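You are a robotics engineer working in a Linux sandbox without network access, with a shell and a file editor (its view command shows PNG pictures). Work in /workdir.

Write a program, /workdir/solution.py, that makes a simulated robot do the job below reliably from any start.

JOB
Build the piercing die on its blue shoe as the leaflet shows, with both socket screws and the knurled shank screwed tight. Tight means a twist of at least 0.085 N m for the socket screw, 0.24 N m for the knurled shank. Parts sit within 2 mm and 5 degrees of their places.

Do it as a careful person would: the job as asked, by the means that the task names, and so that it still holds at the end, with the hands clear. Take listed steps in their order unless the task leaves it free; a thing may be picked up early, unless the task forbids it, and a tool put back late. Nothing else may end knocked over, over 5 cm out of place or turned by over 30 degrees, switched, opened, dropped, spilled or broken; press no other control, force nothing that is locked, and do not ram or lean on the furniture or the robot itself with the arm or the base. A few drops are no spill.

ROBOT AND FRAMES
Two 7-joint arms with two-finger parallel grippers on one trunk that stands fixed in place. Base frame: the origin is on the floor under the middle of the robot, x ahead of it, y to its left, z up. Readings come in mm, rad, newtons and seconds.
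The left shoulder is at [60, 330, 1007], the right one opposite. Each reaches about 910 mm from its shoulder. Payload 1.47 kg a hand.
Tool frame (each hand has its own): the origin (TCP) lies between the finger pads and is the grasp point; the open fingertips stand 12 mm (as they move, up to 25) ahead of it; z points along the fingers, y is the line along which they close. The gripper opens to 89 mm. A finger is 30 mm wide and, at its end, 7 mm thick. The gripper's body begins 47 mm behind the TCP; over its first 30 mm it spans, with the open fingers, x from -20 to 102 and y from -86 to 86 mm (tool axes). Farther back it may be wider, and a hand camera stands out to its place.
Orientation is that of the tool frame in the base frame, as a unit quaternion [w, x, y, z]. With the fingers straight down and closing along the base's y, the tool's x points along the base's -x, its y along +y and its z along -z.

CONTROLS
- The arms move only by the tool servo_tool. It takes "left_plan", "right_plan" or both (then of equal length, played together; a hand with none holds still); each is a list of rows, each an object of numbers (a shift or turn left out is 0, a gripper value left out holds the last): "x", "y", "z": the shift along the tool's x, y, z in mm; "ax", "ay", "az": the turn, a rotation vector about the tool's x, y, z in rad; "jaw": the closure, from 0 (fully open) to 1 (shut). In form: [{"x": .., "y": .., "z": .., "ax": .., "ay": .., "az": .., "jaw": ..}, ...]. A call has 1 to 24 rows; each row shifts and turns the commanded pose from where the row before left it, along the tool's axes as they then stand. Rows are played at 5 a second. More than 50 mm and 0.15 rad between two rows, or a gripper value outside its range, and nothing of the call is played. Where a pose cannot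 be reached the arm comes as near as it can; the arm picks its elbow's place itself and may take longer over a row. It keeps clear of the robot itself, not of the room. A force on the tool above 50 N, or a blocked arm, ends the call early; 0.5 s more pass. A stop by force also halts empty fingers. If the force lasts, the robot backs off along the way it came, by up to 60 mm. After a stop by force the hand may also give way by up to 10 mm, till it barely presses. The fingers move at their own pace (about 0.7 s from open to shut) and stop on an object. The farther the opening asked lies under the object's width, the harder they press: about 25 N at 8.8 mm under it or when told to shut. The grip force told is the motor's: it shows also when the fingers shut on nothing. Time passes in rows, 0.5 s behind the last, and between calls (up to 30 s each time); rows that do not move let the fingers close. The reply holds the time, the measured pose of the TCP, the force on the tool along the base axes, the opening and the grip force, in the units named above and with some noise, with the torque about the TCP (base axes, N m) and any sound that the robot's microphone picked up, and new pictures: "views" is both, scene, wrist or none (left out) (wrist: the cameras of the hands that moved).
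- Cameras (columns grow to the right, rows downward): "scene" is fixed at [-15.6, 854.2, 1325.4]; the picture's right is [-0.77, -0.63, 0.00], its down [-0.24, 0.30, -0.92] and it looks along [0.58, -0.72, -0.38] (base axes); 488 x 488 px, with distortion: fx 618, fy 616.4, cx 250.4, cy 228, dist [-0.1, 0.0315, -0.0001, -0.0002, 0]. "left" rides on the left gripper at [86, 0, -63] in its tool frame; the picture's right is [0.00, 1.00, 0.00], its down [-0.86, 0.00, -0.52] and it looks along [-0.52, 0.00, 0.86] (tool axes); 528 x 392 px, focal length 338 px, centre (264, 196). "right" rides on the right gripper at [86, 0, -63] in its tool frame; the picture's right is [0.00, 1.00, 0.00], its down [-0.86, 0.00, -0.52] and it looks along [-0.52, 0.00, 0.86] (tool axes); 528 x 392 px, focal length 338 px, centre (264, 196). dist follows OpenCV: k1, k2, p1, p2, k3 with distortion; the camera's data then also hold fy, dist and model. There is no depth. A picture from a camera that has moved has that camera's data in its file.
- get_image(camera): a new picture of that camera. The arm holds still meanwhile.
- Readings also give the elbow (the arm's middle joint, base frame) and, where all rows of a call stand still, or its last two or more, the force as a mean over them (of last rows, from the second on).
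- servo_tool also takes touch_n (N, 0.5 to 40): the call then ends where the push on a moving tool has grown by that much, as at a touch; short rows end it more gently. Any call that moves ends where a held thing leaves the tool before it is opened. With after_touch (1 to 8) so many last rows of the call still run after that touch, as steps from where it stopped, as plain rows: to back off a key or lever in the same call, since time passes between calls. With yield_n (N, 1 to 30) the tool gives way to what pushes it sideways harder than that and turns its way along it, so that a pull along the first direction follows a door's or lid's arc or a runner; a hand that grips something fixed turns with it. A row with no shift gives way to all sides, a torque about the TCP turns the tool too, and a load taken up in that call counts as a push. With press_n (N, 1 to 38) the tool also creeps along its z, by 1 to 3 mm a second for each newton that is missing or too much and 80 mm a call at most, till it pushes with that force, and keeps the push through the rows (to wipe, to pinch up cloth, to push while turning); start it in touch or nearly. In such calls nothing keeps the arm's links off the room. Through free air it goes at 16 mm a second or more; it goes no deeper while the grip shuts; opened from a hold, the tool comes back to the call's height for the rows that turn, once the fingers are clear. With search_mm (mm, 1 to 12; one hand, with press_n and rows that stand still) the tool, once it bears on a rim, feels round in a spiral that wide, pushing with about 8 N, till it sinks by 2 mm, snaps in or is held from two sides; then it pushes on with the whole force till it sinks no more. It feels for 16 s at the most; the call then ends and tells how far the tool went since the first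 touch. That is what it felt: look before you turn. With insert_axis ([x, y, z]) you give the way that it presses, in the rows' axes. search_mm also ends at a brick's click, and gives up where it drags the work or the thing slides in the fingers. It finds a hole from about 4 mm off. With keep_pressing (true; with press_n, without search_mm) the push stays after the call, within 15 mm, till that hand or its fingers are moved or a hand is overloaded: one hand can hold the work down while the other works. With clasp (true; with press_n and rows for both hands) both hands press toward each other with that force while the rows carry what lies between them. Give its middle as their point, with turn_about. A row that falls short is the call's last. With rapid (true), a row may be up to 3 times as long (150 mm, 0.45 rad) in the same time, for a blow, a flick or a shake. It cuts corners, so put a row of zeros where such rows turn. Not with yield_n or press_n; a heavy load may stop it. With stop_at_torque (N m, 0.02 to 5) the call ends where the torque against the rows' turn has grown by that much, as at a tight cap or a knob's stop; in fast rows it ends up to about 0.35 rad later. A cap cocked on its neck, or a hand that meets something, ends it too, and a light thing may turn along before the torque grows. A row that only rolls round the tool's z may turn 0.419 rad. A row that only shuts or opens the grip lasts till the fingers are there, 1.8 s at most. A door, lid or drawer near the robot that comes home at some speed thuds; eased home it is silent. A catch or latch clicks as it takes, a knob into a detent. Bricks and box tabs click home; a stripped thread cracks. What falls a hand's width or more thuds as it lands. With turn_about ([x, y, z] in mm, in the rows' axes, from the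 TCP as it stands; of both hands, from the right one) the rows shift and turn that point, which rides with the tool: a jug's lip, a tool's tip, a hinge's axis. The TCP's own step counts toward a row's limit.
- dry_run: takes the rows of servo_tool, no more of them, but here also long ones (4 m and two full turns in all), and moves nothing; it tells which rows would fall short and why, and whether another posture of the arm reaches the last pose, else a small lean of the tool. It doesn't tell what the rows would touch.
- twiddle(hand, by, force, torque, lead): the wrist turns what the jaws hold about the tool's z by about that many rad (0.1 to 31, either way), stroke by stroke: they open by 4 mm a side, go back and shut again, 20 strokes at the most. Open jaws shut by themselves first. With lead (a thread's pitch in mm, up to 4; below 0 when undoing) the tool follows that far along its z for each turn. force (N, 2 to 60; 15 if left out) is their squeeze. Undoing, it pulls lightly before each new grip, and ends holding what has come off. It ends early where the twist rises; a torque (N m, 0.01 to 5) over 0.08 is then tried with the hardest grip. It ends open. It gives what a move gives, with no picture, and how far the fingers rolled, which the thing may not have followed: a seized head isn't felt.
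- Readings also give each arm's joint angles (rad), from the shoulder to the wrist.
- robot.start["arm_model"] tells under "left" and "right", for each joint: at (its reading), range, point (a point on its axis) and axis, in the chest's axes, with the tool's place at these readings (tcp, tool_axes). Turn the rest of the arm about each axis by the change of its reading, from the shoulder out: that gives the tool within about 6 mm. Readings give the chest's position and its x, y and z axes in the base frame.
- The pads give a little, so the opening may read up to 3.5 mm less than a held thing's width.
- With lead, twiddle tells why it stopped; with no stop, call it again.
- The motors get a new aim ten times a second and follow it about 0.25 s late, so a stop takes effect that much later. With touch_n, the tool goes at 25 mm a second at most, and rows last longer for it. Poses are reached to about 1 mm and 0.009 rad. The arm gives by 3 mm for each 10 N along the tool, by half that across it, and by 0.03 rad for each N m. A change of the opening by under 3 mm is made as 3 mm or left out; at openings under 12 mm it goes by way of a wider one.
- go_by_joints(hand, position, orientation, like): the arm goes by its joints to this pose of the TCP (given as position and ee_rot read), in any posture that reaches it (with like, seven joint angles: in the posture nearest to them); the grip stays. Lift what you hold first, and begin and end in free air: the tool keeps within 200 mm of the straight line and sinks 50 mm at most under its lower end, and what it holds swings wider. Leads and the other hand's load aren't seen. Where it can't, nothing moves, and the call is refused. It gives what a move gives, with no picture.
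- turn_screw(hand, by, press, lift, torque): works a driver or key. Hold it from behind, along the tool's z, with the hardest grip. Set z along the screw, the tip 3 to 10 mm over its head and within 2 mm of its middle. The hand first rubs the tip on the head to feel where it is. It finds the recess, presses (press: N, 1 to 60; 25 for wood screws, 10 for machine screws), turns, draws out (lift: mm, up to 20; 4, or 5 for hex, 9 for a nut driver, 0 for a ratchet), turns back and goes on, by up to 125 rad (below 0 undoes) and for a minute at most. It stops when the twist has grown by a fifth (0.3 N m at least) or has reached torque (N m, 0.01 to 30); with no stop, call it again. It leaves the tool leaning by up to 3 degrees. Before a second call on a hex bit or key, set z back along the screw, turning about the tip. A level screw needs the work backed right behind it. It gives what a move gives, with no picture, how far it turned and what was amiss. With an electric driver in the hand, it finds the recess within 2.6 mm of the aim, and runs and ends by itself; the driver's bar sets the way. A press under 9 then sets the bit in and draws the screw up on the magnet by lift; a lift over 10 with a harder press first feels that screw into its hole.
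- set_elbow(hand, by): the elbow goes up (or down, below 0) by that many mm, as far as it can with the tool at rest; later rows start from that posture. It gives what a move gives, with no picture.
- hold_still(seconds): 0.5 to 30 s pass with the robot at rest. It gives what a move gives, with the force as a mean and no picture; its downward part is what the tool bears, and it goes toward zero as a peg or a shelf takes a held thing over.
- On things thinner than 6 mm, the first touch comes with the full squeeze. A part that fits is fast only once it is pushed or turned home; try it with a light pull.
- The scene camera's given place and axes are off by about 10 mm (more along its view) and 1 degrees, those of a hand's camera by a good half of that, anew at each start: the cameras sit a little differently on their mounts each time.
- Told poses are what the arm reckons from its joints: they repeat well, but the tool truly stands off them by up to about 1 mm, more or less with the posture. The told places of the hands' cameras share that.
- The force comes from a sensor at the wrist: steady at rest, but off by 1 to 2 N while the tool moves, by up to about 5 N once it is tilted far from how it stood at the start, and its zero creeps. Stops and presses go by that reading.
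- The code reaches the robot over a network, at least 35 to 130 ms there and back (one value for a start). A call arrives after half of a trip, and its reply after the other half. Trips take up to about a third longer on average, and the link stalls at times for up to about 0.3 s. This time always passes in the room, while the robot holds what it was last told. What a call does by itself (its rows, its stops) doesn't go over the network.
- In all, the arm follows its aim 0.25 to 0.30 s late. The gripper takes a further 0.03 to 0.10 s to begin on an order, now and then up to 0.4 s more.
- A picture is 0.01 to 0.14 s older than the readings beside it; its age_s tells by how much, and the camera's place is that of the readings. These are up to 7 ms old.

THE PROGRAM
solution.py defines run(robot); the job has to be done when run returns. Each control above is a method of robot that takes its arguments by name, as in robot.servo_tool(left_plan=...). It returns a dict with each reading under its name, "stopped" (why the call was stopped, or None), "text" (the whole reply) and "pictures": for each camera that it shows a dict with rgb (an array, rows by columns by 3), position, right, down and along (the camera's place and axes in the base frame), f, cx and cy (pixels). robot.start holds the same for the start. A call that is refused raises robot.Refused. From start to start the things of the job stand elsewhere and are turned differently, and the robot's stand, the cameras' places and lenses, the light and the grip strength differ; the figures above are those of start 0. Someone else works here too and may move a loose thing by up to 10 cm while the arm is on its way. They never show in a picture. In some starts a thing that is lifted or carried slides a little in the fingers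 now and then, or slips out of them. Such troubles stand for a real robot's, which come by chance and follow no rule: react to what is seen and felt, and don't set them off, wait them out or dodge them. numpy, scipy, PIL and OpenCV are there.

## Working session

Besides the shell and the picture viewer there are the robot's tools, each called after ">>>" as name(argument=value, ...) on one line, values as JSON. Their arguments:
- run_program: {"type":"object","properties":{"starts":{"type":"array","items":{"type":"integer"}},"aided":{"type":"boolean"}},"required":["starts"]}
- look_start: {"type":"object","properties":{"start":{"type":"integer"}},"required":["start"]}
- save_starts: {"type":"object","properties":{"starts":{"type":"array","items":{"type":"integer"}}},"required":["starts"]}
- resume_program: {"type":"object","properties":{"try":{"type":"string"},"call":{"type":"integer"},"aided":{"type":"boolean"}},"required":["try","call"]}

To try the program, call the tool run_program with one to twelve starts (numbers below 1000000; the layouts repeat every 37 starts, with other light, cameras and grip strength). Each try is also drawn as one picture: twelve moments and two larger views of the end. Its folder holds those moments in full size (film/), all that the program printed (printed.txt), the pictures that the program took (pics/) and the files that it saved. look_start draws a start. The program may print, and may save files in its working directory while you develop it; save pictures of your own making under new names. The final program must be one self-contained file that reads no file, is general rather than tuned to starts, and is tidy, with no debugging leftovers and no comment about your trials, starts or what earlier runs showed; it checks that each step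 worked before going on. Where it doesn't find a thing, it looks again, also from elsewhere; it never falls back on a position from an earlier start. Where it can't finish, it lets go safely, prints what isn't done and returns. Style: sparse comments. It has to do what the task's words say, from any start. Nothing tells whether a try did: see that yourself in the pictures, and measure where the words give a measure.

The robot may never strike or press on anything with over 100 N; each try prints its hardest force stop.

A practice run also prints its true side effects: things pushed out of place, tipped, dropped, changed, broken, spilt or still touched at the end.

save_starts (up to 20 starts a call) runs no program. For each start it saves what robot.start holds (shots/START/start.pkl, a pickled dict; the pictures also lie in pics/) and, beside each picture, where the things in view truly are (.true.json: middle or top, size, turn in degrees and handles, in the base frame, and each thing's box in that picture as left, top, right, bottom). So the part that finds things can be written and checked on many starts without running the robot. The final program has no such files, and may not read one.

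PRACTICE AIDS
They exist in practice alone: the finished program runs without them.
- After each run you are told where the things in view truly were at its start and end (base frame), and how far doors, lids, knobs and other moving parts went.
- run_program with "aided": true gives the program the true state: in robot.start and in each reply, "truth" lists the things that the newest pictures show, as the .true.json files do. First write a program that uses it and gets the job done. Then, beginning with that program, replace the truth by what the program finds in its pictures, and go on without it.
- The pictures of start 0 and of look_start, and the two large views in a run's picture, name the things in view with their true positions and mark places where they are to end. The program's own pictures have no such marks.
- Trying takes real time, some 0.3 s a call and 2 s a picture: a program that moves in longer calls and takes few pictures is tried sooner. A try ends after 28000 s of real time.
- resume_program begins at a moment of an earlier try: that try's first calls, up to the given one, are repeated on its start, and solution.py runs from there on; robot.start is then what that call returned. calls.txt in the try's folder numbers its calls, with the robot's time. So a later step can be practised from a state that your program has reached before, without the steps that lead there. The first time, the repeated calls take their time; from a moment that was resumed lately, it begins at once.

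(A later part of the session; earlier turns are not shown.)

```bash
cd /workdir; cat dev/src/30_arm.py dev/src/40_bench.py
```

```text
# ---------------------------------------------------------------- arms

OPEN = 88.8


def floats(values):
    return [float(v) for v in values]


def heading_of(R):
    return bearing(np.cross(UP, R[:, 1]))


def hand_hang(R, width):
    """How far the hand hangs below the TCP; the fingertips' corners are rounded."""
    centres, halves = hand_boxes(width)
    lows = centres @ R[2] - halves @ abs(R[2])
    lows[:2] += 2.5 * (abs(R[2, 0]) + abs(R[2, 2]) - math.hypot(R[2, 0], R[2, 2]))
    return -lows.min()


class Chain:
    """An arm's joints. Foretells how the servo, which moves them as little as it can, will follow a path."""

    def __init__(self, start, side):
        model, chest = start["arm_model"][side], np.array(start["chest position"])
        self.zero, self.limits = np.array(model["at"]), np.array(model["range"])
        self.points, self.axes = chest + model["point"], unit(np.array(model["axis"]))
        self.tcp, self.R = chest + model["tcp"], rot(rotvec(np.transpose(model["tool_axes"])))

    def step(self, joints, p, R, wish=np.zeros(7)):
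        """Joints that lie nearer to the pose and follow the wish where they are free to, and the miss so far."""
        turn, shift, points, axes = np.eye(3), np.zeros(3), [], []
        for point, axis, own in zip(self.points, self.axes, rot(self.axes * (joints - self.zero)[:, None])):
            points.append(turn @ point + shift)
            axes.append(turn @ axis)
            turn = turn @ own
            shift = points[-1] - turn @ point
        tcp = turn @ self.tcp + shift
        jacobian = np.hstack([np.cross(axes, tcp - points) / 300, axes]).T
        miss = np.append((p - tcp) / 300, rotvec(R @ self.R.T @ turn.T))
        change = wish + jacobian.T @ np.linalg.solve(jacobian @ jacobian.T + 1e-4 * np.eye(6), miss - jacobian @ wish)
        return joints + change / max(1.0, 3 * abs(change).max()), np.linalg.norm(miss)

    def allows(self, joints, miss):
        return miss < 0.008 and (joints > self.limits[:, 0] + 0.1).all() and (joints < self.limits[:, 1] - 0.1).all()

    def track(self, joints, poses):
        """The joints at the end of a path, or None if it cannot be followed."""
        for (p0, R0), (p1, R1) in zip(poses, poses[1:]):
            turn = rotvec(R0.T @ R1)
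            for t in np.linspace(0, 1, int(np.linalg.norm(p1 - p0) / 20 + np.linalg.norm(turn) / 0.1) + 2)[1:]:
                for _ in range(4):
                    joints, miss = self.step(joints, p0 + (p1 - p0) * t, R0 @ rot(turn * t))
                    if miss < 0.004:
                        break
                if not self.allows(joints, miss):
                    return None
        return joints


class Arm:
    """Moves one arm by absolute poses. `p` and `R` follow the commanded pose, `held` is in the tool frame."""

    def __init__(self, robot, side):
        self.robot, self.side = robot, side
        self.sign = 1 if side == "left" else -1
        self.chain = Chain(robot.start, side)
        self.shoulder = self.chain.points[0]
        self.mount = np.zeros(6)
        self.reply = robot.start
        self.p, self.R = self.pose()
        self.readings = 1
        self.held = None
        self.held_width = 0.0
        self.dropped = None
        self.parked = False

    def read(self, name):
        return np.array(self.reply[f"{self.side}_{name}"], float)

    def pose(self):
        w, x, y, z = self.read("ee_rot")
        return self.read("position"), Rotation.from_quat([x, y, z, w]).as_matrix()

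    @property
    def width(self):
        return float(self.read("width"))

    def load(self, pose=None):
        """The held part in the base frame."""
        p, R = pose or self.pose()
        return self.held.moved(p + R @ self.held.p, R @ self.held.R)

    def hold(self, part):
        p, R = self.pose()
        self.held = part.moved(R.T @ (part.p - p), R.T @ part.R)
        self.held_width = self.width

    def stopped_by(self, words):
        return words in str(self.reply["stopped"])

    def check_grip(self):
        if self.held and (self.stopped_by("left the tool") or self.width < 0.6 * self.held_width):
            self.dropped, self.held = self.load(), None
            raise Trouble(f"the {self.dropped.kind} slipped out of the fingers")

    def radial(self, p):
        return bearing(np.subtract(p, self.shoulder))

    def roll(self, p, R):
        """How far the camera is turned away from the far side, in degrees."""
        return wrap(heading_of(R) - self.radial(p))

    def natural(self, p, R):
        """The joints at a pose with the elbow up and the wrist least twisted, or None if there are none."""
        joints = np.radians([-self.sign * self.radial(p), 25, 0, 105, 0, 45, self.sign * self.roll(p, R)])
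        for k in range(36):
            joints, miss = self.chain.step(joints, p, R, joints * [0, 0, -0.3, 0, -0.3, 0, 0] * (k < 30))
        return joints if self.chain.allows(joints, miss) else None

    def can_follow(self, items, posture=None):
        """Whether the arm will get along a path, and end near the posture if one is given."""
        poses = [(self.p, self.R)] + [item for item in items if isinstance(item, tuple)]
        joints = self.chain.track(self.read("joint angles"), poses)
        return joints is not None and (posture is None or abs(joints - posture)[[2, 4]].max() < 0.9)

    def within_reach(self, p, R, spare):
        """The point, drawn toward the shoulder as far as it takes."""
        p = np.array(p, float)
        for _ in range(80):
            if self.spare_reach(p, R) < spare:
                p[:2] += 5 * unit(self.shoulder - p)[:2]
        return p

    def wrist(self, p, R):
        """The tool's axis level with the wrist, and the wrist's place when the arm is stretched."""
        centre = p - 246.8 * R[:, 2]
        toward = self.shoulder - centre
        return centre, centre + 76 * unit(toward - (toward @ R[:, 2]) * R[:, 2])

    def spare_reach(self, p, R):
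        return 648.8 - np.linalg.norm(self.shoulder - self.wrist(p, R)[1])

    def clearance(self, p, R, width, points):
        """Distance from the hand and the forearm to the nearest of the points that rise above the fingertips."""
        centres, halves = hand_boxes(width)
        points = points[points[:, 2] > p[2] - hand_hang(R, width) - 0.3]
        local = (points - p) @ R
        local = local[(abs(local[:, 0] - 25) < 115) & (abs(local[:, 1]) < 115) & (local[:, 2] < 50)]
        gap = 25.0
        if len(local):
            gap = np.sqrt((np.maximum(abs(local[:, None] - centres) - halves, 0) ** 2).sum(2).min())
        centre, wrist = self.wrist(p, R)
        tall = points[points[:, 2] > wrist[2] - 80]
        for a, b in ((centre, wrist), (wrist, self.shoulder)) if len(tall) else ():
            t = np.clip((tall - a) @ (b - a) / ((b - a) @ (b - a)), 0, 1)
            gap = min(gap, np.linalg.norm(tall - a - t[:, None] * (b - a), axis=1).min() - 52)
        return min(gap, 25.0)

    def hull(self, p, R, width):
        """Points on the hand, its wrist and its load."""
        centres, halves = hand_boxes(width)
        local = (centres[:, None] + np.vstack([CORNERS, CORNERS * [1, 0, 1]]) * halves[:, None]).reshape(-1, 3)
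        points = [local @ R.T + p, circle(*(self.wrist(p, R)[1] - 50 * UP), 40, 30)[:, :3]]
        return np.vstack(points + ([self.load((p, R)).cloud()] if self.held else []))

    def sweep(self, p, R):
        """Poses from the present one to the goal, turning the way that does not wind up the wrist."""
        first, last = (self.radial(q) for q in (self.p, p))
        start, end = first + self.roll(self.p, self.R), last + self.roll(p, R)
        lean = spin(-start) @ self.R
        turn = rotvec(lean.T @ spin(-end) @ R)
        n = math.ceil(max(np.linalg.norm(p - self.p) / (32 if self.held else 45),
                          (math.radians(abs(end - start)) + np.linalg.norm(turn)) / 0.135, 1))
        return [(self.p + (p - self.p) * t, spin(start + (end - start) * t) @ lean @ rot(turn * t))
                for t in np.linspace(0, 1, n + 1)]

    def rows_to(self, p, R, step, turn_step):
        turn = rotvec(self.R.T @ R)
        n = max(1, math.ceil(max(np.linalg.norm(p - self.p) / step, np.linalg.norm(turn) / turn_step)))
        rows = [dict(zip(("x", "y", "z", "ax", "ay", "az"),
                         floats([*((self.R @ rot(turn * i / n)).T @ (p - self.p) / n), *(turn / n)])))
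                for i in range(n)]
        self.p, self.R = np.array(p, float), R
        return rows

    def follow(self, *items, step=46.0, settle=1, look=False, free=True, **options):
        """Plays poses (p, R), openings (a number) and plain rows. Returns whether it got to the end."""
        rows = []
        for item in items:
            if isinstance(item, tuple):
                rows += self.rows_to(np.array(item[0], float), item[1], step, 0.4 if "rapid" in options else 0.14)
            else:
                rows.append(item if isinstance(item, dict) else {"jaw": float(np.clip(1 - item / OPEN, 0, 1))})
        rows += [{}] * settle
        self.parked = False
        for first in range(0, len(rows), 24):
            views = {"views": "wrist"} if look and first + 24 >= len(rows) else {}
            self.reply = self.robot.servo_tool(**{self.side + "_plan": rows[first:first + 24]}, **views, **options)
            short = self.reply["stopped"] or "out of reach" in self.reply["text"]
            if short or "press_n" in options:
                self.resync()
            self.check_grip()
            if short:
                return False
        if free and settle:
            self.readings = min(self.readings + 1, 6)
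            p, R = self.pose()
            self.p = self.p + (p - self.p) / self.readings
            self.R = self.R @ rot(rotvec(self.R.T @ R) / self.readings)
        return True

    def resync(self):
        self.p, self.R = self.pose()
        self.readings = 0

    def go(self, *items, **options):
        if not self.follow(*items, **options):
            raise Trouble(f"the {self.side} arm was stopped on its way")

    def rise(self, by, *items, **options):
        self.go((self.p + UP * by, self.R), *items, **options)

    def press(self, force, *items, **options):
        """Plays the items while the tool pushes straight down."""
        return self.follow(*items, press_n=float(np.clip(force, 1, 38)), insert_axis=floats(-self.R[2]), settle=0,
                           **options)

    def approach(self, p, R, point, *first, tolerance=0.45):
        """Goes to a pose and corrects until a point that rides with the tool (given in its frame) is there."""
        self.go(*first, (p, R), step=20)
        for _ in range(3):
            now_p, now_R = self.pose()
            error = (p + R @ point - now_p - now_R @ point) * [1, 1, 0]
            if np.linalg.norm(error) < tolerance:
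                break
            self.go((self.p + 0.8 * error, self.R), free=False)

    def let_go(self, opening):
        self.held = None
        self.go(opening, {}, free=False)

    def view(self):
        picture = (self.reply.get("pictures") or {}).get(self.side)
        if picture is None:
            picture = self.robot.get_image(camera=self.side)["pictures"][self.side]
        return View(picture, self.read("position"), self.width, self.mount)

    def swing(self, p, R, posture):
        """Goes to a pose by the joints. Returns whether that could be done."""
        x, y, z, w = Rotation.from_matrix(R).as_quat()
        try:
            self.reply = self.robot.go_by_joints(hand=self.side, position=floats(p), orientation=floats([w, x, y, z]),
                                                 like=floats(posture))
        except self.robot.Refused as refusal:
            log("refused", refusal)
            return False
        self.parked = False
        self.resync()
        self.check_grip()
        return True


# ---------------------------------------------------------------- the bench

# What stands in the two racks: kind, place on the rack, height of the underside over the bench.
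RACKS = {
    "left": [("pillar", -40, 30, 6), ("pillar", 40, 30, 6), ("dowel", -45, -30, 6), ("dowel", 0, -30, 6),
             ("shank", 45, -30, 7.5)],
    "right": [("punch", -45, -30, 6), ("punch", 0, -30, 6), ("screw", 45, -30, 6), ("screw", 45, 30, 6),
              ("tube", -30, 30, 22), ("key", -30, 30, 6)],
}
REST_HEIGHT = 13.0
ON_BENCH = [("die block", 0, 1), ("stripper", 0, 1), ("punch plate", REST_HEIGHT, 1),
            ("backing plate", REST_HEIGHT, 1), ("spring", 0, 2), ("bush", 0, 2)]
REVERSIBLE = ("dowel", "pillar", "spring", "bush")
FLAT = [3, 3, 0, 0, 0, 0.05]
UPRIGHT = [3, 3, 0, 0, 0, 0]
NEUTRAL = [0.0, 0.3, 0.0, 1.9, 0.0, 0.8, 0.0]


class Bench:
    """Knows where things are, and moves the arms among them."""

    def __init__(self, robot):
        self.robot = robot
        self.left, self.right = self.arms = Arm(robot, "left"), Arm(robot, "right")
        self.z = 740.0
        self.shoe = None
        self.racks = {}
        self.homes, self.astray = [], []
        self.loose, self.built = [], []
        self.aim = None
        self.mat = None
        self.headroom = 12.0
        self.steps_done = 0

    def things(self, *except_for):
        everything = [self.shoe, *self.built, *self.racks.values(), *self.loose]
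        return [part for part in everything if part and not any(part is e for e in except_for)]

    def cloud(self, *except_for):
        return np.vstack([part.cloud() for part in self.things(*except_for)])

    def nearer_arm(self, p):
        return min(self.arms, key=lambda arm: (bool(arm.held), distance(p, arm.shoulder)))

    def way(self, arm, p, R, width=None):
        """Poses that lead up, across and down to the goal, just high enough to clear everything."""
        relief = Relief(self.things(), self.z + (52 if self.racks else 120), 19)
        poses, needs = arm.sweep(np.array(p, float), R), []
        for pose in poses:
            hull = np.vstack([arm.hull(*pose, opening) for opening in {arm.width, width or arm.width}])
            needs.append(pose[0][2] + (relief.height(hull) - hull[:, 2]).max() + self.headroom)
        needs = maximum_filter1d(needs, 3)
        heights = np.minimum(np.maximum.accumulate(needs), np.maximum.accumulate(needs[::-1])[::-1])
        across = [(arm.within_reach([q[0], q[1], max(q[2], height)], turn, 2), turn)
                  for (q, turn), height in zip(poses, heights)]
        return ([across[0], {}] * bool(arm.p[2] < heights[0] - 1) + [width] * (width is not None) + across[1:]
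                + [{}, poses[-1]] * bool(np.linalg.norm(across[-1][0] - p) > 0.01))

    def aloft(self, arm, p, R, spare):
        """A point near p from which the arm can swing freely."""
        tallest = max([part.cloud()[:, 2].max() for part in self.things()] + [self.z + 120])
        hang = p[2] - arm.hull(p, R, arm.width)[:, 2].min()
        return arm.within_reach([p[0], p[1], max(p[2], tallest + 60 + hang)], R, spare)

    def untwist(self, arm, p, R):
        """Swings the arm, high over the bench, to a posture from which it gets to the pose at ease."""
        ways = [self.way(arm, self.aloft(arm, arm.p, arm.R, spare), arm.R) for spare in (20, 70, 120, 170)]
        arm.follow(*next((way for way in ways if arm.can_follow(way)), ways[-1]), step=33)
        via, posture = self.aloft(arm, p, R, 20), arm.natural(p, R)
        if posture is not None:
            posture = arm.chain.track(posture, [(p, R), (via, R)])
        log("untwist", arm.side, arm.read("joint angles"), "->", posture)
        if not arm.swing(via, R, NEUTRAL if posture is None else posture):
            arm.swing([520, 300 * arm.sign, 1020], pointing(0, 20), NEUTRAL)

    def move(self, arm, p, R, width=None, look=False):
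        """Takes the hand to a pose over whatever is in between."""
        p = np.array(p, float)
        for attempt in range(3):
            way = self.way(arm, p, R, width)
            if attempt or not arm.can_follow(way, arm.natural(p, R)):
                self.untwist(arm, p, R)
                way = self.way(arm, p, R, width)
            if arm.follow(*way, step=33 if arm.held else 46, look=look):
                return
            if arm.reply["stopped"]:
                self.headroom = min(self.headroom + 15, 42)
        raise Trouble(f"the {arm.side} arm cannot get there")

    def travel(self, arm, p, R, width=None, look=False):
        self.park(self.right if arm is self.left else self.left)
        self.move(arm, p, R, width, look)

    def park(self, arm):
        if not arm.parked:
            self.move(arm, [540, 410 * arm.sign, 980], pointing(0, 15))
            arm.parked = True

    def glance(self, arm, x, y, height=280, heading=0, tilt=28):
        R = pointing(heading, tilt)
        self.travel(arm, arm.within_reach([x, y, self.z + height], R, 6), R, None if arm.held else OPEN, look=True)
        return arm.view()

    def overview(self, wide=False):
        """Pictures of the whole working area from both hands."""
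        places = [(600, 250, 280, 28), (760, 180, 230, 36), (590, 50, 260, 28)]
        if wide:
            places = [(580, 400, 240, 28), (740, 400, 220, 36), (760, 200, 210, 36), (730, 30, 210, 36),
                      (560, 40, 220, 25), (560, 220, 220, 25)]
        return [self.glance(arm, x, y * arm.sign - 45, height, 0, tilt)
                for arm in self.arms for x, y, height, tilt in places]

    def look_round(self, point):
        """Three pictures of a place from different sides."""
        arm = self.nearer_arm(point)
        heading, views = arm.radial(point), []
        least = np.clip((distance(point[:2], arm.shoulder[:2]) - 400) / 8, 12, 33)
        for aside, tilt in ((70, least), (0, least + 12), (-70, least)):
            spot = point + spin(heading) @ [15 - 2.7 * tilt + 15 * bool(aside), aside, 0]
            views.append(self.glance(arm, *spot[:2], 160, heading, tilt))
        return views

    def find(self, kind, views, z, count=1, known=()):
        """Up to `count` upright parts of that kind, other than the known ones."""
        found = []
        for guess in scan(kind, views, z, 3 * count + 6):
            if guess.score < 0.25 or any(k.contains(guess.middle, 2) or k.contains(guess.top, 2) for k in known):
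                continue
            part = fit(guess, views, FLAT if guess.shape.slabs else UPRIGHT, others=known)
            if part.score > 0.45 and tint_suits(part, views, self.mat):
                found.append((guess.score + part.score, part))
        chosen = []
        for _, part in sorted(found, key=lambda pair: -pair[0]):
            if len(chosen) < count and not any(c.contains(part.middle, 5) for c in chosen):
                chosen.append(part)
        return chosen

    def calibrate(self, arm, guess):
        views = []
        x, y = guess.p[:2]
        for dx, dy, height, heading, tilt in ((-30, 30, 175, -25, 30), (-30, 40, 165, -65, 30),
                                              (-50, 10, 160, 10, 18), (-25, 15, 165, -10, 40)):
            views.append(self.glance(arm, x + dx, y + dy * arm.sign, height, heading * arm.sign, tilt))
        start = max((scan("shoe", views[:1], self.z + dz, 1)[0] for dz in (-12, 0, 12)),
                    key=lambda part: part.score - (np.linalg.norm(part.p[:2] - guess.p[:2]) > 30))
        shoe = calibrate(start, views, arm.mount)
        log("calibrate", arm.side, shoe.p, round(shoe.score, 2), arm.mount)
        if shoe.score < 0.6:
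            raise Trouble(f"the {arm.side} camera could not be calibrated on the shoe")
        return shoe

    def take_stock(self, views):
        """Adds what the views show and is not yet known. Returns whether everything is known."""
        for rack in self.find("rack", views, self.z, 2 - len(self.racks), self.things()):
            side = "left" if rack.p[1] > self.shoe.p[1] else "right"
            self.racks[side] = rack
            self.loose += [Part(kind, rack.at(u, v, z), rack.R) for kind, u, v, z in RACKS[side]]
        complete = len(self.racks) == 2
        for kind, z, count in ON_BENCH:
            count -= sum(part.kind == kind for part in self.loose)
            found = self.find(kind, views, self.z + z, count, self.things()) if count else []
            self.loose += found
            complete &= len(found) == count
            if z and found:
                self.homes.append(Part("rest", found[0].p - UP * z, found[0].R @ spin(90)))
                self.loose.append(self.homes[-1].moved())
        return complete

    def survey(self):
        for arm in self.arms:
            arm.parked = arm.swing([540, 330 * arm.sign, 1020], pointing(0, 20), NEUTRAL)
        views = self.overview()
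        self.mat = bench_colour(views)
        guesses = [part for view in (views[2], views[5]) for dz in (-15, 0, 15)
                   for part in scan("shoe", [view], self.z + dz, 2) if tint_suits(part, [view], self.mat)]
        if not guesses:
            raise Trouble("the shoe was not found")
        guess = max(guesses, key=lambda part: part.score)
        a, b = self.calibrate(self.right, guess), self.calibrate(self.left, guess)
        self.shoe = Part("shoe", (a.p + b.p) / 2, spin(a.yaw + wrap(b.yaw - a.yaw, 180) / 2))
        self.z = self.shoe.p[2]
        if not self.take_stock(views):
            self.take_stock(self.overview(wide=True))

    def riders(self, base):
        """What moves with the shoe or a rack."""
        if base is self.shoe:
            return list({*self.built, self.aim} - {None})
        return [part for part in self.loose if part.lean < 10 and base.contains(part.p, 2)]

    def shift(self, base, seen):
        origin, turn = base.p, spin(wrap(seen.yaw - base.yaw, 180))
        for part in [*self.riders(base), base]:
            part.p, part.R = origin + level(seen.p - origin) + turn @ (part.p - origin), turn @ part.R

    def track(self, base, views):
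        """Follows the shoe or a rack to where the views show it, if it has been moved."""
        others = self.things(base, *self.riders(base))
        stayed = fit(base, views, FLAT, others=others)
        found = [fit(guess, views, FLAT, others=others) for guess in scan(base.kind, views, self.z, 3)
                 if guess.score > 0.2 and distance(guess.p, base.p) < 130 and abs(wrap(guess.yaw - base.yaw, 180)) < 50]
        seen = max([stayed, *found], key=lambda part: part.score + 0.08 * (part is stayed))
        log("track", base.kind, seen.p - base.p, round(wrap(seen.yaw - base.yaw, 180), 1), round(seen.score, 2), round(stayed.score, 2))
        if seen.score > 0.45 and tint_suits(seen, views, self.mat):
            self.shift(base, seen)

    def sockets(self, kind):
        """The empty holes into which a part of that kind can drop."""
        places = [Part(kind, rack.at(u, v, z), rack.R) for side, rack in self.racks.items()
                  for other, u, v, z in RACKS[side] if other == kind]
        places += [self.aim] if self.aim and self.aim.kind == kind else []
        return [place for place in places if all(distance(place.p, part.p) > 5 for part in self.loose)]

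    def spot(self, kind, views, near, reach):
        """The part of that kind, in any pose, that best suits the views within reach of a point."""
        known, flat = self.things(), bool(SHAPES[kind].slabs)
        for socket in self.sockets(kind):
            part = fit(socket, views, [1, 1, 1, 0, 0, 0], (3, 2, 1.5), known)
            log("  socket", part.p - socket.p, round(part.score, 2))
            if part.score > 0.55 and distance(part.p, socket.p) < 3 + 3 * (kind in ("screw", "shank")):
                return part.moved([*part.p[:2], socket.p[2]])
        if flat:
            heights = [0] if kind == "rest" else [0, 9, 22, 37] + [52, 72, 104] * (distance(near, self.shoe.p) < 220)
            guesses = [guess for z in heights for guess in scan(kind, views, self.z + z, 3 if z else 5)]
        else:
            low, high = np.maximum(near[:2] - reach, [470, -660]), np.minimum(near[:2] + reach, [915, 600])
            guesses = hunt(kind, views, known, Relief(known, self.z), low, high)
        found = []
        for guess in guesses:
            if distance(guess.middle[:2], near[:2]) > 1.5 * reach:
                continue
            part = guess
            for reaches in ((6, 4, 3), (2.5, 1.5, 1.5))[not flat:]:
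                part = fit(part, views, [3, 3, 3, 0.1, 0.1, 0.1 * flat], reaches, known, part.R)
            taken = any(other.contains(part.middle, -2) or distance(other.middle, part.middle) < 4 for other in known)
            if not taken and part.score > 0.35 and tint_suits(part, views, self.mat):
                found.append((guess.score + part.score, part))
            if part.score > 0.3: log("  guess", kind, part.middle, part.axis, round(guess.score, 2), round(part.score, 2), taken, tint_suits(part, views, self.mat))
        for view in views: log("spot", kind, view, *[part for _, part in sorted(found, key=lambda pair: -pair[0])[:1]], *known)
        if not found:
            return None
        part = max(found, key=lambda pair: pair[0])[1]
        if kind in REVERSIBLE and part.axis[2] < 0:
            part = part.flipped()
        settled = fit(part.settled(self.z), views, FLAT if flat or part.lean > 30 else UPRIGHT, others=known)
        log("  settled", settled.middle - part.middle, round(settled.score, 2), round(part.score, 2))
        return settled if settled.score > part.score - 0.06 and distance(settled.middle, part.middle) < 8 else part

    def search(self, kind, near):
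        """Finds a part that is not where it was: first near that place, then all over the bench."""
        views = self.look_round(near)
        for rack in self.racks.values():
            if distance(rack.p[:2], near[:2]) < 130:
                self.track(rack, views)
        part = self.spot(kind, views, near, 130)
        if part is None:
            part = self.spot(kind, self.overview(wide=True), self.shoe.p, 700)
        if part and distance(part.middle[:2], near[:2]) > 60:
            part = self.spot(kind, self.look_round(part.middle), part.middle, 50)
        if part is None:
            raise Trouble(f"the {kind} was not found")
        log("found", kind, part.middle, part.axis, round(part.yaw, 1), truth(kind))
        self.loose.insert(0, part)
        return part

    def forget(self, part):
        self.loose = [other for other in self.loose if other is not part]

    def find_anew(self, part, near=None):
        self.forget(part)
        return self.search(part.kind, part.middle if near is None else near)

    def locate(self, kind):
        """A loose part of that kind."""
        for arm in self.arms:
            if arm.dropped:
                part, arm.dropped = arm.dropped, None
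                self.search(part.kind, part.middle)
        return next((part for part in self.loose if part.kind == kind), None) or self.search(kind, self.shoe.top)
```

```bash
cd /workdir; cat dev/src/50_job.py
```

```text
# ---------------------------------------------------------------- taking and putting

class Grip:
    """How a kind of part is held: its width between the fingers; when it stands, how deep they go below its top
    and the tilts to choose from; when it lies, how far from its top they meet it."""

    def __init__(self, width, depth, tilts, lying=None):
        self.width, self.depth, self.tilts, self.lying = width, depth, tilts, lying


GRIPS = {
    "dowel": Grip(8, 21, (25, 32, 40), 6),
    "die block": Grip(48, 12.5, (10, 18, 25, 32)),
    "bush": Grip(16, 8, (8, 14, 20, 28), 2),
    "stripper": Grip(48, 10, (10, 18, 25, 32)),
    "screw": Grip(10, 10, (12, 20, 28, 35), 4),
    "pillar": Grip(18, 40, (25, 32, 40), 42),
    "spring": Grip(26.5, 26, (40, 32, 25), 18),
    "punch plate": Grip(46, 8.7, (26, 32)),
    "punch": Grip(14, 9, (12, 20, 28, 35), 3),
    "backing plate": Grip(46, 6.8, (20, 26, 14)),
    "shank": Grip(25, 26, (25, 32), 12),
    "rest": Grip(12, 7.5, (35, 45, 55, 25)),
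}


def grasp_from_top(shape, width, tilt, depth, cross=None):
    """The tool's pose in a part's frame: the axis leaves the fingertips `cross` off their middle,
    and they end `depth` below the top."""
    R, tip = pointing(0, tilt), fingertip(width)
    p = -R @ [-min(9.0, tilt / 2) if cross is None else cross, 0, tip]
    p[2] = shape.height - depth - (R @ [-12.5, 0, tip - 2.5])[2] + 2.5
    return p, R


def grasp_from_side(shape, width, tilt, beyond, below_top):
    """The tool's pose in a part's frame: the fingertips reach `beyond` the axis and meet it `below_top`."""
    R, tip = pointing(0, tilt), fingertip(width)
    p = np.array([beyond - 2.5 - (R @ [12.5, 0, tip - 2.5])[0], 0, 0])
    heights = np.arange(-60, 40, 0.25)
    axis = (heights[:, None] * UP - p) @ R
    p[2] = shape.height - below_top - heights[(abs(axis[:, 0]) < 15) & (axis[:, 2] < tip) & (axis[:, 2] > -15)].mean()
    return p, R


def grasps(part):
    """Yields a cost, the tool's pose in the part's frame, and the part turned in each way that looks the same."""
    grip = GRIPS[part.kind]
    if part.shape.slabs or part.lean < 30:
        turned = [part.moved(R=part.R @ spin(k)) for k in range(0, 360, 180 if part.shape.slabs else 15)]
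        aside = [0, part.shape.slabs[-1][4] if part.shape.slabs else 0, 0]
        for (k, tilt), (cost, share) in product(enumerate(grip.tilts), ((0, 1), (9, 0.65))):
            p, R = grasp_from_top(part.shape, grip.width, tilt, share * grip.depth)
            yield 0.7 * k + cost, (p + aside, R), turned
        return
    ends = [part, part.flipped()] if part.kind in REVERSIBLE else [part]
    ends = [end.moved(R=aligned(end.axis, -UP)) for end in ends]
    for tilt in (36, 30, 55, 62, 45, 75, 90):
        for cost, beyond, below_top in ((0, 4, grip.lying), (1, -0.9, grip.lying), (9, -0.9, 1.5 * grip.lying + 3)):
            p, R = grasp_from_side(part.shape, grip.width, tilt, min(grip.width / 2 + beyond, 12), below_top)
            for roll in (0, 180):
                yield cost, (p, R @ spin(roll)), ends


def tip_pose(point, R):
    """The pose at which the lower corner of the shut fingertips rests on a point."""
    return point + UP * 2.5 - R @ [-12.5, 0, fingertip(0) - 2.5], R


class Place:
    """Where a part is to go. It may be turned by any of `turns`, first meets something `entry` above its place,
    and may be let go up to `drop` above it, so that the fingers keep off the surface at height `floor`."""

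    def __init__(self, part, turns, floor, entry, drop):
        self.part, self.turns, self.floor, self.entry, self.drop = part, turns, floor, entry, drop


class Hands(Bench):
    def merit(self, arm, p, R, width, points):
        """Rates a pose by its room and its spare reach, also at the height of travel."""
        reach = min(arm.spare_reach(p, R), arm.spare_reach([p[0], p[1], max(p[2] + 30, self.z + 175)], R) + 4)
        wrist = arm.wrist(p, R)[1]
        if (reach < 3 or abs(arm.roll(p, R)) > 150 or p[2] - hand_hang(R, width) < self.z + 0.3
                or min(p[1] * arm.sign, wrist[1] * arm.sign) < -270 or wrist[2] < self.z + 62):
            return min(reach, 0) - 20
        return min(reach / 2, arm.clearance(p, R, width, points) - 0.5, 10) - abs(arm.roll(p, R)) / 120 + 1

    def seat(self, part):
        built = [self.shoe, *self.built]
        floor = float(Relief([other for other in built if other.shape.slabs], self.z).height(part.p))
        entry = float(Relief(built, self.z).height(np.vstack([part.cloud(), part.p])).max() - part.p[2])
        return Place(part, range(0, 360, 180 if part.shape.slabs else 15), floor, entry, max(entry - 5, 1))

    def free_places(self, part):
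        """Places on the bare bench at which a part can be taken anew."""
        relief = Relief(self.things(part), self.z)
        points = np.array([[x, y, self.z] for x in range(560, 780, 20) for y in range(-540, 460, 20)], float)
        for arm in self.arms:
            cost = (np.linalg.norm(points - part.p, axis=1) + np.linalg.norm(points - arm.shoulder, axis=1)) / 15
            p = points[np.argmax(np.minimum(relief.room(points), 70 + part.shape.radius) - cost)]
            clouds = {k: Part(part.kind, p, spin(k)).cloud() for k in range(0, 360, 15)}
            turns = [k for k, cloud in clouds.items() if relief.room(cloud).min() > 8 and cloud[:, 0].min() > 500]
            if turns and (part.kind not in ("screw", "shank") or part.lean < 30):
                yield Place(Part(part.kind, p), turns, self.z, 0, 12)
            for aside in () if part.shape.slabs else (-35, 0, 35):
                axis = spin(arm.radial(p) + aside) @ [-1, 0, 0]
                lying = Part(part.kind, p - axis * part.shape.height / 2, aligned(axis, -UP))
                yield Place(lying.settled(self.z), (0,), self.z, 0, 10)

    def taking(self, arm, part, grasp, turned, points):
        width = GRIPS[part.kind].width + 6
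        return max(((self.merit(arm, one.at(*grasp[0]), one.R @ grasp[1], width, points), one) for one in turned),
                   key=lambda option: option[0])

    def ease(self, part, points, arms=None):
        """The merit of the best grasp of a part."""
        return max(self.taking(arm, part, grasp, turned, points)[0] - cost / 3
                   for arm in arms or self.arms for cost, grasp, turned in grasps(part))

    def putting(self, arm, held, place, points):
        """The merit and the tool's pose for putting a held part in its place, and how early it has to be let go."""
        width, options = GRIPS[held.kind].width + 7, []
        for k in place.turns:
            R = spin(k) @ place.part.R @ held.R.T
            p = place.part.p - R @ held.p
            early = max(0.0, place.floor + 1.1 + hand_hang(R, width - 7) - p[2])
            merit = -30
            if early <= place.drop + 2.5 * bool(arm.held):
                merit = self.merit(arm, p + UP * early, R, width, points)
            if arm.held and np.linalg.norm(rotvec(arm.R.T @ R)) < 0.13:
                merit += 1.5
            options.append((merit - early / 8, p, R, early))
        return max(options, key=lambda option: option[0])

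    def plan(self, part, places):
        """The best way to take a part and put it in one of the places: arm, grasp, turned part and place."""
        points = self.cloud(part)
        best = (-np.inf, None)
        for cost, grasp, turned in grasps(part):
            held = Part(part.kind, -grasp[1].T @ grasp[0], grasp[1].T)
            for arm in self.arms if best[0] < 22 - cost else ():
                take, one = self.taking(arm, part, grasp, turned, points)
                for place in places if take > 0 else ():
                    put = self.putting(arm, held, place, points)[0]
                    merit = min(take, put) + 0.1 * (take + put) - cost + 0.3 * (not arm.parked)
                    merit += 8 * (place.part.lean < 1)
                    if put > -1 and merit > best[0] and arm.natural(one.at(*grasp[0]), one.R @ grasp[1]) is not None:
                        best = (merit, (arm, grasp, one, place), cost, round(take, 1), round(put, 1))
        log("plan", part.kind, *([best[1][0].side, round(math.degrees(math.acos(-best[1][1][1][2, 2]))), round(heading_of(best[1][2].R @ best[1][1][1])), *best[2:]] if best[1] else ["none"]))
        return best[1]

    def take(self, arm, part, grasp, turned, sure=False):
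        """Looks at a part from close by and picks it up. Returns whether that worked."""
        grip, others = GRIPS[part.kind], self.things(part)
        standing = part.lean < 30 or bool(part.shape.slabs)
        clear = grip.depth if standing else grip.width + 4
        way_up = part.axis if standing else UP
        self.travel(arm, turned.at(*grasp[0]) + way_up * (clear + (40 if part.shape.slabs else 22)),
                    turned.R @ grasp[1], max(grip.width + 22, 34), look=True)
        view, seen = arm.view(), turned
        sigma = FLAT if part.shape.slabs else UPRIGHT if standing else [0.3, 0.3, 0, 0, 0, 0.01]
        for reaches in ((9, 6, 4), (3, 2, 1.5, 1.5))[not standing:]:
            seen = fit(seen, [view], sigma, reaches, others)
        log("seen", part.kind, seen.p - turned.p, round(wrap(seen.yaw - turned.yaw), 2), "score", round(seen.score, 2), view, seen)
        if seen.score < (0.35 if standing else 0.15):
            if not sure:
                return False
            seen = turned
        p, R = seen.at(*grasp[0]), seen.R @ grasp[1]
        slack = 12 if arm.clearance(p, R, grip.width + 12, self.cloud(part)) > 3 else 6
        arm.approach(p + way_up * (clear + 3), R, np.zeros(3), grip.width + slack, tolerance=slack / 8)
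        goal = [*(arm.p - way_up * (clear + 3))[:2], p[2]]
        if arm.follow((goal, arm.R), step=8, touch_n=7) or arm.p[2] < p[2] + 2:
            arm.go(0, {}, free=False)
            log("shut", arm.width, arm.read("grasp_force"), arm.read("ft_force"), arm.pose()[0] - p)
            if abs(arm.width - grip.width) < 2.5:
                arm.hold(seen)
                arm.held.p[1], arm.held.R = -(grasp[1].T @ grasp[0])[1], grasp[1].T
                self.forget(part)
                arm.go((arm.p + way_up * 24, arm.R), step=8, settle=0)
                return True
            arm.let_go(max(arm.width + 6, grip.width + slack))
        return False

    def escapes(self, part):
        """Shifts that take a part past its neighbours to where it is easier to grasp, the best first."""
        relief, points, cloud = Relief(self.things(part), self.z), self.cloud(part), part.cloud()
        lying = part.lean > 30 and not part.shape.slabs
        options = []
        for turn in range(0, 360, 90 if lying or part.shape.slabs else 30):
            shifts = np.arange(0, 170, 10)[:, None] * spin(turn + (bearing(part.axis) if lying else part.yaw))[:, 0]
            clouds = cloud + shifts[:, None]
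            room = relief.room(clouds)
            bumps = ((relief.height(clouds) > cloud[:, 2] + 3) & (room < -2)).sum(1)
            for n in (2, 4, 6, 9, 12, 16):
                x = clouds[n, :, 0]
                if (bumps[:n + 1].max() > bumps[0] + 2 or x.min() < min(500, cloud[:, 0].min())
                        or x.max() > max(915, cloud[:, 0].max())):
                    break
                far = min(distance((part.middle + shifts[n])[:2], arm.shoulder[:2]) for arm in self.arms)
                ease = np.clip(self.ease(part.moved(part.p + shifts[n]), points), 0, 6)
                cost = max(far - 680, 0) / 2 + n + 25 * (lying and turn % 180 > 0)
                options.append((10 * ease + min(room[n].min(), 45) - cost, shifts[n]))
        return [shift for _, shift in sorted(options, key=lambda option: -option[0])]

    def pusher(self, part, shift):
        """The merit, the arm and its first pose for pushing a part along with the shut fingertips."""
        points, own, way = self.cloud(part), part.cloud(), unit(shift)
        point = part.middle + way * ((own - part.middle) @ way).min()
        point[2] = own[np.argsort(np.linalg.norm(level(own - point), axis=1))[:len(own) // 3], 2].min() + 1.5
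        options = []
        for arm, turn, tilt, aside in product(self.arms, (0, 90, 180, 270), (4, 14, 30, 45), (0, -7, 7)):
            p, R = tip_pose(point + aside * np.cross(UP, way), pointing(bearing(way) + turn, tilt))
            if self.merit(arm, p, R, 0, points) > -19:
                while arm.clearance(p, R, 0, own) < 4:
                    p = p - 2 * way
                merit = min(self.merit(arm, p + k * (shift + 5 * way), R, 0, points) for k in (0, 0.3, 0.6, 1))
                options.append((merit - abs(aside) / 10, arm, p, R))
        return max(options, key=lambda option: option[0], default=(-1,))

    def shove(self, part):
        """Pushes a part out of a spot where it cannot be grasped. Returns where to look for it."""
        for shift in self.escapes(part)[:30]:
            merit, *start = self.pusher(part, shift)
            if merit > 0:
                arm, p, R = start
                log("shove", part.kind, arm.side, shift, round(merit, 1), round(heading_of(R)), round(math.degrees(math.acos(-R[2, 2]))))
                self.travel(arm, p + UP * 30, R, 0)
                if arm.follow((p, R), step=8, touch_n=5):
                    # The last rows are short, so that a round part does not roll on.
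                    arm.follow(*[(p + shift + k * unit(shift), R) for k in (-2, 1, 3, 4, 4.6, 5)], touch_n=15, free=False)
                log("shoved", arm.pose()[0] - p, arm.read("ft_force"))
                arm.go((arm.p - 4 * unit(shift), R), (arm.p - 4 * unit(shift) + UP * 30, R), step=10)
                return part.middle + level(arm.p - p)
        raise Trouble(f"there is no room to take the {part.kind}")

    def check_hold(self, arm, view):
        """Corrects the held part's pose for any sliding in the fingers."""
        p, R = arm.pose()
        axes = aligned(UP, np.cross(UP, R[:, 1]))
        load = seen = arm.load()
        tips = load.kind != "bush"
        for slide, reaches in ((5, (9, 6, 4, 3)), (1, (2, 1.5, 1.5))):
            seen = fit(seen, [view], [0.3 * tips, 0, slide, 0, 0.04 * tips, 0], reaches, axes=axes,
                       pivot=p + R @ [-5, 0, 17])
        log("inhand", axes.T @ (seen.p - load.p), np.degrees(rotvec(axes.T @ seen.R @ load.R.T @ axes))[1], round(seen.score, 2), view, seen)
        if seen.score > 0.4:
            arm.hold(seen)

    def check_die(self, arm, view):
        """Moves the die to where this hand's camera sees it. Returns whether it is seen."""
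        hidden = self.loose + ([arm.load()] if arm.held else [])
        for reaches in ((5, 3, 2, 1.5, 1.5), (16, 12, 8, 5, 3, 2, 1.5)):
            shoe = fit(self.shoe, [view], [2, 2, 1, 0, 0, 0.01], reaches, hidden, riders=self.built)
            log("die", shoe.p - self.shoe.p, round(shoe.yaw - self.shoe.yaw, 2), "score", round(shoe.score, 2), view, shoe)
            if shoe.score > (0.4 if distance(shoe.p, self.shoe.p) < 1.2 else 0.55):
                self.shift(self.shoe, shoe)
                return True
        return False

    def set_down(self, arm, place):
        """Puts the held part on the bare bench."""
        _, p, R, early = self.putting(arm, arm.held, place, self.cloud())
        self.travel(arm, p + UP * (early + 20), R)
        arm.follow((p + UP * (early or -3), R), step=5, touch_n=5, free=False)
        arm.dropped = arm.load()
        arm.let_go(arm.width + 12)
        arm.rise(40, step=15)

    def unload(self, arm):
        if arm.held:
            points = self.cloud()
            self.set_down(arm, max(self.free_places(arm.load()),
                                   key=lambda place: self.putting(arm, arm.held, place, points)[0]))

    def hover(self, arm, place):
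        """Carries the held part over its seat, and looks at both. Returns whether the die was seen."""
        _, p, R, _ = self.putting(arm, arm.held, place, self.cloud())
        hides_die = arm.held.shape.radius > 90
        aside = spin(heading_of(R)) @ [-70, 0, 0] * hides_die
        self.travel(arm, p + aside + UP * (place.entry + 22), R, look=True)
        view = arm.view()
        self.check_hold(arm, view)
        return self.check_die(arm, view)

    def insert(self, arm, place, proud):
        """Lowers the held part into its seat, where it may stay `proud`, and lets go.

        Returns how far it was left to drop.
        """
        seat = place.part
        for search in (4, 7):
            if not self.hover(arm, place):
                self.track(self.shoe, self.look_round(self.shoe.top))
                self.hover(arm, place)
            merit, p, R, early = self.putting(arm, arm.held, place, self.cloud())
            if merit < -5:
                raise Trouble(f"the {seat.kind} is held badly")
            if distance(p[:2], arm.p[:2]) > 20:
                arm.go((p + UP * (place.entry + 18), R), step=20)
            arm.approach(p + UP * (place.entry + 3), R, arm.held.p)
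            log("above", arm.load().p - seat.p, "entry", round(place.entry, 1), "early", round(early, 1), "merit", round(merit, 1))
            lowest = arm.p - UP * (place.entry + 3 - (early if early > 1 else -3))
            arm.follow((lowest, arm.R), step=6, touch_n=9, free=False)
            log("down", arm.load().p - seat.p, arm.read("ft_force"))
            allowed = seat.p[2] + min(max(early, proud) + 2.5, place.entry - 1)
            if arm.load().p[2] > allowed:
                arm.press(14, {}, {}, search_mm=search)
                log("search", arm.load().p - seat.p, arm.read("ft_force"))
            left = arm.load().p[2] - seat.p[2]
            if arm.load().p[2] <= allowed:
                arm.let_go(arm.width + 7)
                return left
            arm.rise(place.entry + 8 - left, step=10)
        raise Trouble(f"the {seat.kind} does not go in")

    def press_home(self, arm, seat, above, force):
        """Pushes a part down with the shut fingertips. Returns how far its top then stands proud."""
        p, R = tip_pose(seat.top, pointing(heading_of(arm.R), max(12.0, math.degrees(math.acos(-arm.R[2, 2])))))
        arm.go((np.array([*arm.p[:2], p[2] + above + 5]), arm.R), 0, (p + UP * (above + 5), R), {}, step=15)
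        arm.follow((arm.p - UP * (above + 10), arm.R), step=4, touch_n=7, free=False)
        log("pressed", arm.pose()[0] - p, arm.read("ft_force"))
        if arm.pose()[0][2] > p[2] + 1.2:
            arm.press(force, {}, {}, search_mm=2)
            log("wiggled", arm.pose()[0] - p, arm.read("ft_force"))
        return arm.pose()[0][2] - p[2]

    def straighten(self, arm, seat, proud, side):
        """Pinches a part that is stuck askew, lifts it a little and lets it drop again."""
        width, points = GRIPS[seat.kind].width, self.cloud()
        stuck = seat.moved(seat.p + UP * proud)
        grasp = grasp_from_top(seat.shape, width, 10, min(proud - 1, 6), -7)
        aside = side * min(self.stroke_range(arm, stuck, grasp, points), 45)
        p, R = self.stroke(arm, stuck, grasp, aside, aside)[0]
        arm.rise(15, width + 7, step=15, settle=0)
        self.move(arm, p + UP * 14, R)
        arm.follow((p, R), step=4, touch_n=7)
        arm.go(0, {}, (arm.p + UP * 1.5, arm.R), {}, width + 7, {}, free=False)
        log("straightened", truth(seat.kind))

    def drive_home(self, arm, seat, above):
        for force, side in ((14, 1), (22, -1), (28, 0), (28, None)):
            proud = self.press_home(arm, seat, above, force)
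            if proud < 1.5:
                return
            if proud > 3 and side is not None:
                self.straighten(arm, seat, proud, side)
            above = proud + 2
        arm.dropped = seat.moved(seat.p + UP * proud)
        raise Trouble(f"the {seat.kind} does not go home")

    def check_seated(self, arm, seat):
        """Backs away and looks whether a part stands in its seat."""
        arm.rise(max(seat.top[2] + 18 + hand_hang(arm.R, arm.width) - arm.p[2], 5), step=15, settle=0)
        arm.go(max(GRIPS[seat.kind].width + 22, 44), look=True)
        view = arm.view()
        seen = fit(seat, [view], [0.5, 0.5, 3, 0, 0, 0], (6, 4, 2.5, 1.5), self.things())
        log("sits", seen.p - seat.p, round(seen.score, 2), truth(seat.kind), view, seen)
        if seen.score < 0.2:
            arm.dropped = seat.moved()
            raise Trouble(f"the {seat.kind} is not in its seat")

    @staticmethod
    def stroke(arm, part, grasp, first, last, step=7.5, lift=0.0):
        """Poses on an arc round a part, between two angles from the radial (degrees)."""
        angles = arm.radial(part.p) + np.linspace(first, last, int(abs(last - first) / step) + 2)
        return [(part.p + spin(angle) @ grasp[0] + UP * lift, spin(angle) @ grasp[1]) for angle in angles]

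    def stroke_range(self, arm, part, grasp, points):
        """How far to either side of the radial a hand can swing round a part, in degrees."""
        half = 0
        while half < 90 and all(arm.spare_reach(p + UP * 40, R) > 3
                                and arm.clearance(p, R, GRIPS[part.kind].width + 7, points) > 1
                                for p, R in self.stroke(arm, part, grasp, -half - 7.5, half + 7.5, 360)):
            half += 7.5
        return half

    def tighten(self, part, thread):
        """Screws a part down with the fingers until the torque stops two strokes in a row at their start."""
        width, points = GRIPS[part.kind].width, self.cloud(part)
        options = [(self.stroke_range(arm, part, grasp, points), arm, grasp) for arm in self.arms for grasp in
                   (grasp_from_top(part.shape, width, tilt, thread.depth, -0.6 * tilt) for tilt in thread.tilts)]
        half, arm, grasp = max(options, key=lambda option: option[0])
        log("strokes", arm.side, half, round(math.degrees(math.acos(-grasp[1][2, 2]))))
        if half < 15:
            raise Trouble(f"there is no room to turn the {part.kind}")

        def arc(*angles, **options):
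            return self.stroke(arm, part, grasp, *angles, **options)

        self.travel(arm, *arc(0, 0, lift=thread.depth + 26)[0], width + 24, look=True)
        self.check_die(arm, arm.view())
        arm.go(width + 8, *arc(0, half, lift=thread.depth + 16), settle=0)
        if not arm.follow(arc(half, half)[0], step=8, touch_n=7):
            raise Trouble(f"the fingers met something beside the {part.kind}")
        stops, slow = 0, part.turns > 0
        for _ in range(int(9 * 180 / half) + 4):
            # Weak fingers slide round a tight head before they reach the full torque.
            torque = thread.torque if part.turns < thread.turns + 1.2 else thread.least
            arm.follow(0, *arc(half, -half, 7.6 if slow else 15)[1:], free=False, settle=0, stop_at_torque=torque,
                       **({} if slow else {"rapid": True}))
            at = wrap(heading_of(arm.R) - arm.radial(part.p))
            log("stroke", arm.width, arm.read("ft_force"), round(half - at), round(part.turns, 1), torque, arm.stopped_by("torque grew"), truth(part.kind))
            if not arm.stopped_by("left the tool") and abs(arm.width - width) > 2.5:
                arm.let_go(width + 8)
                raise Trouble(f"the {part.kind} is not between the fingers")
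            stopped = arm.stopped_by("torque grew")
            stops = stops + 1 if stopped and slow and half - at < 40 else 0
            slow = slow or stopped
            part.turns += (half - at) / 360 * (not stops)
            if stops == 2:
                dev_torque(arm, arc, half, width, torque, part.kind)
                arm.let_go(width + 7)
                arm.rise(thread.depth + 15, step=15, settle=0)
                return
            arm.go(width + 7, {}, *arc(at, half, 20)[1:], rapid=True)
        raise Trouble(f"the {part.kind} does not get tight")
```

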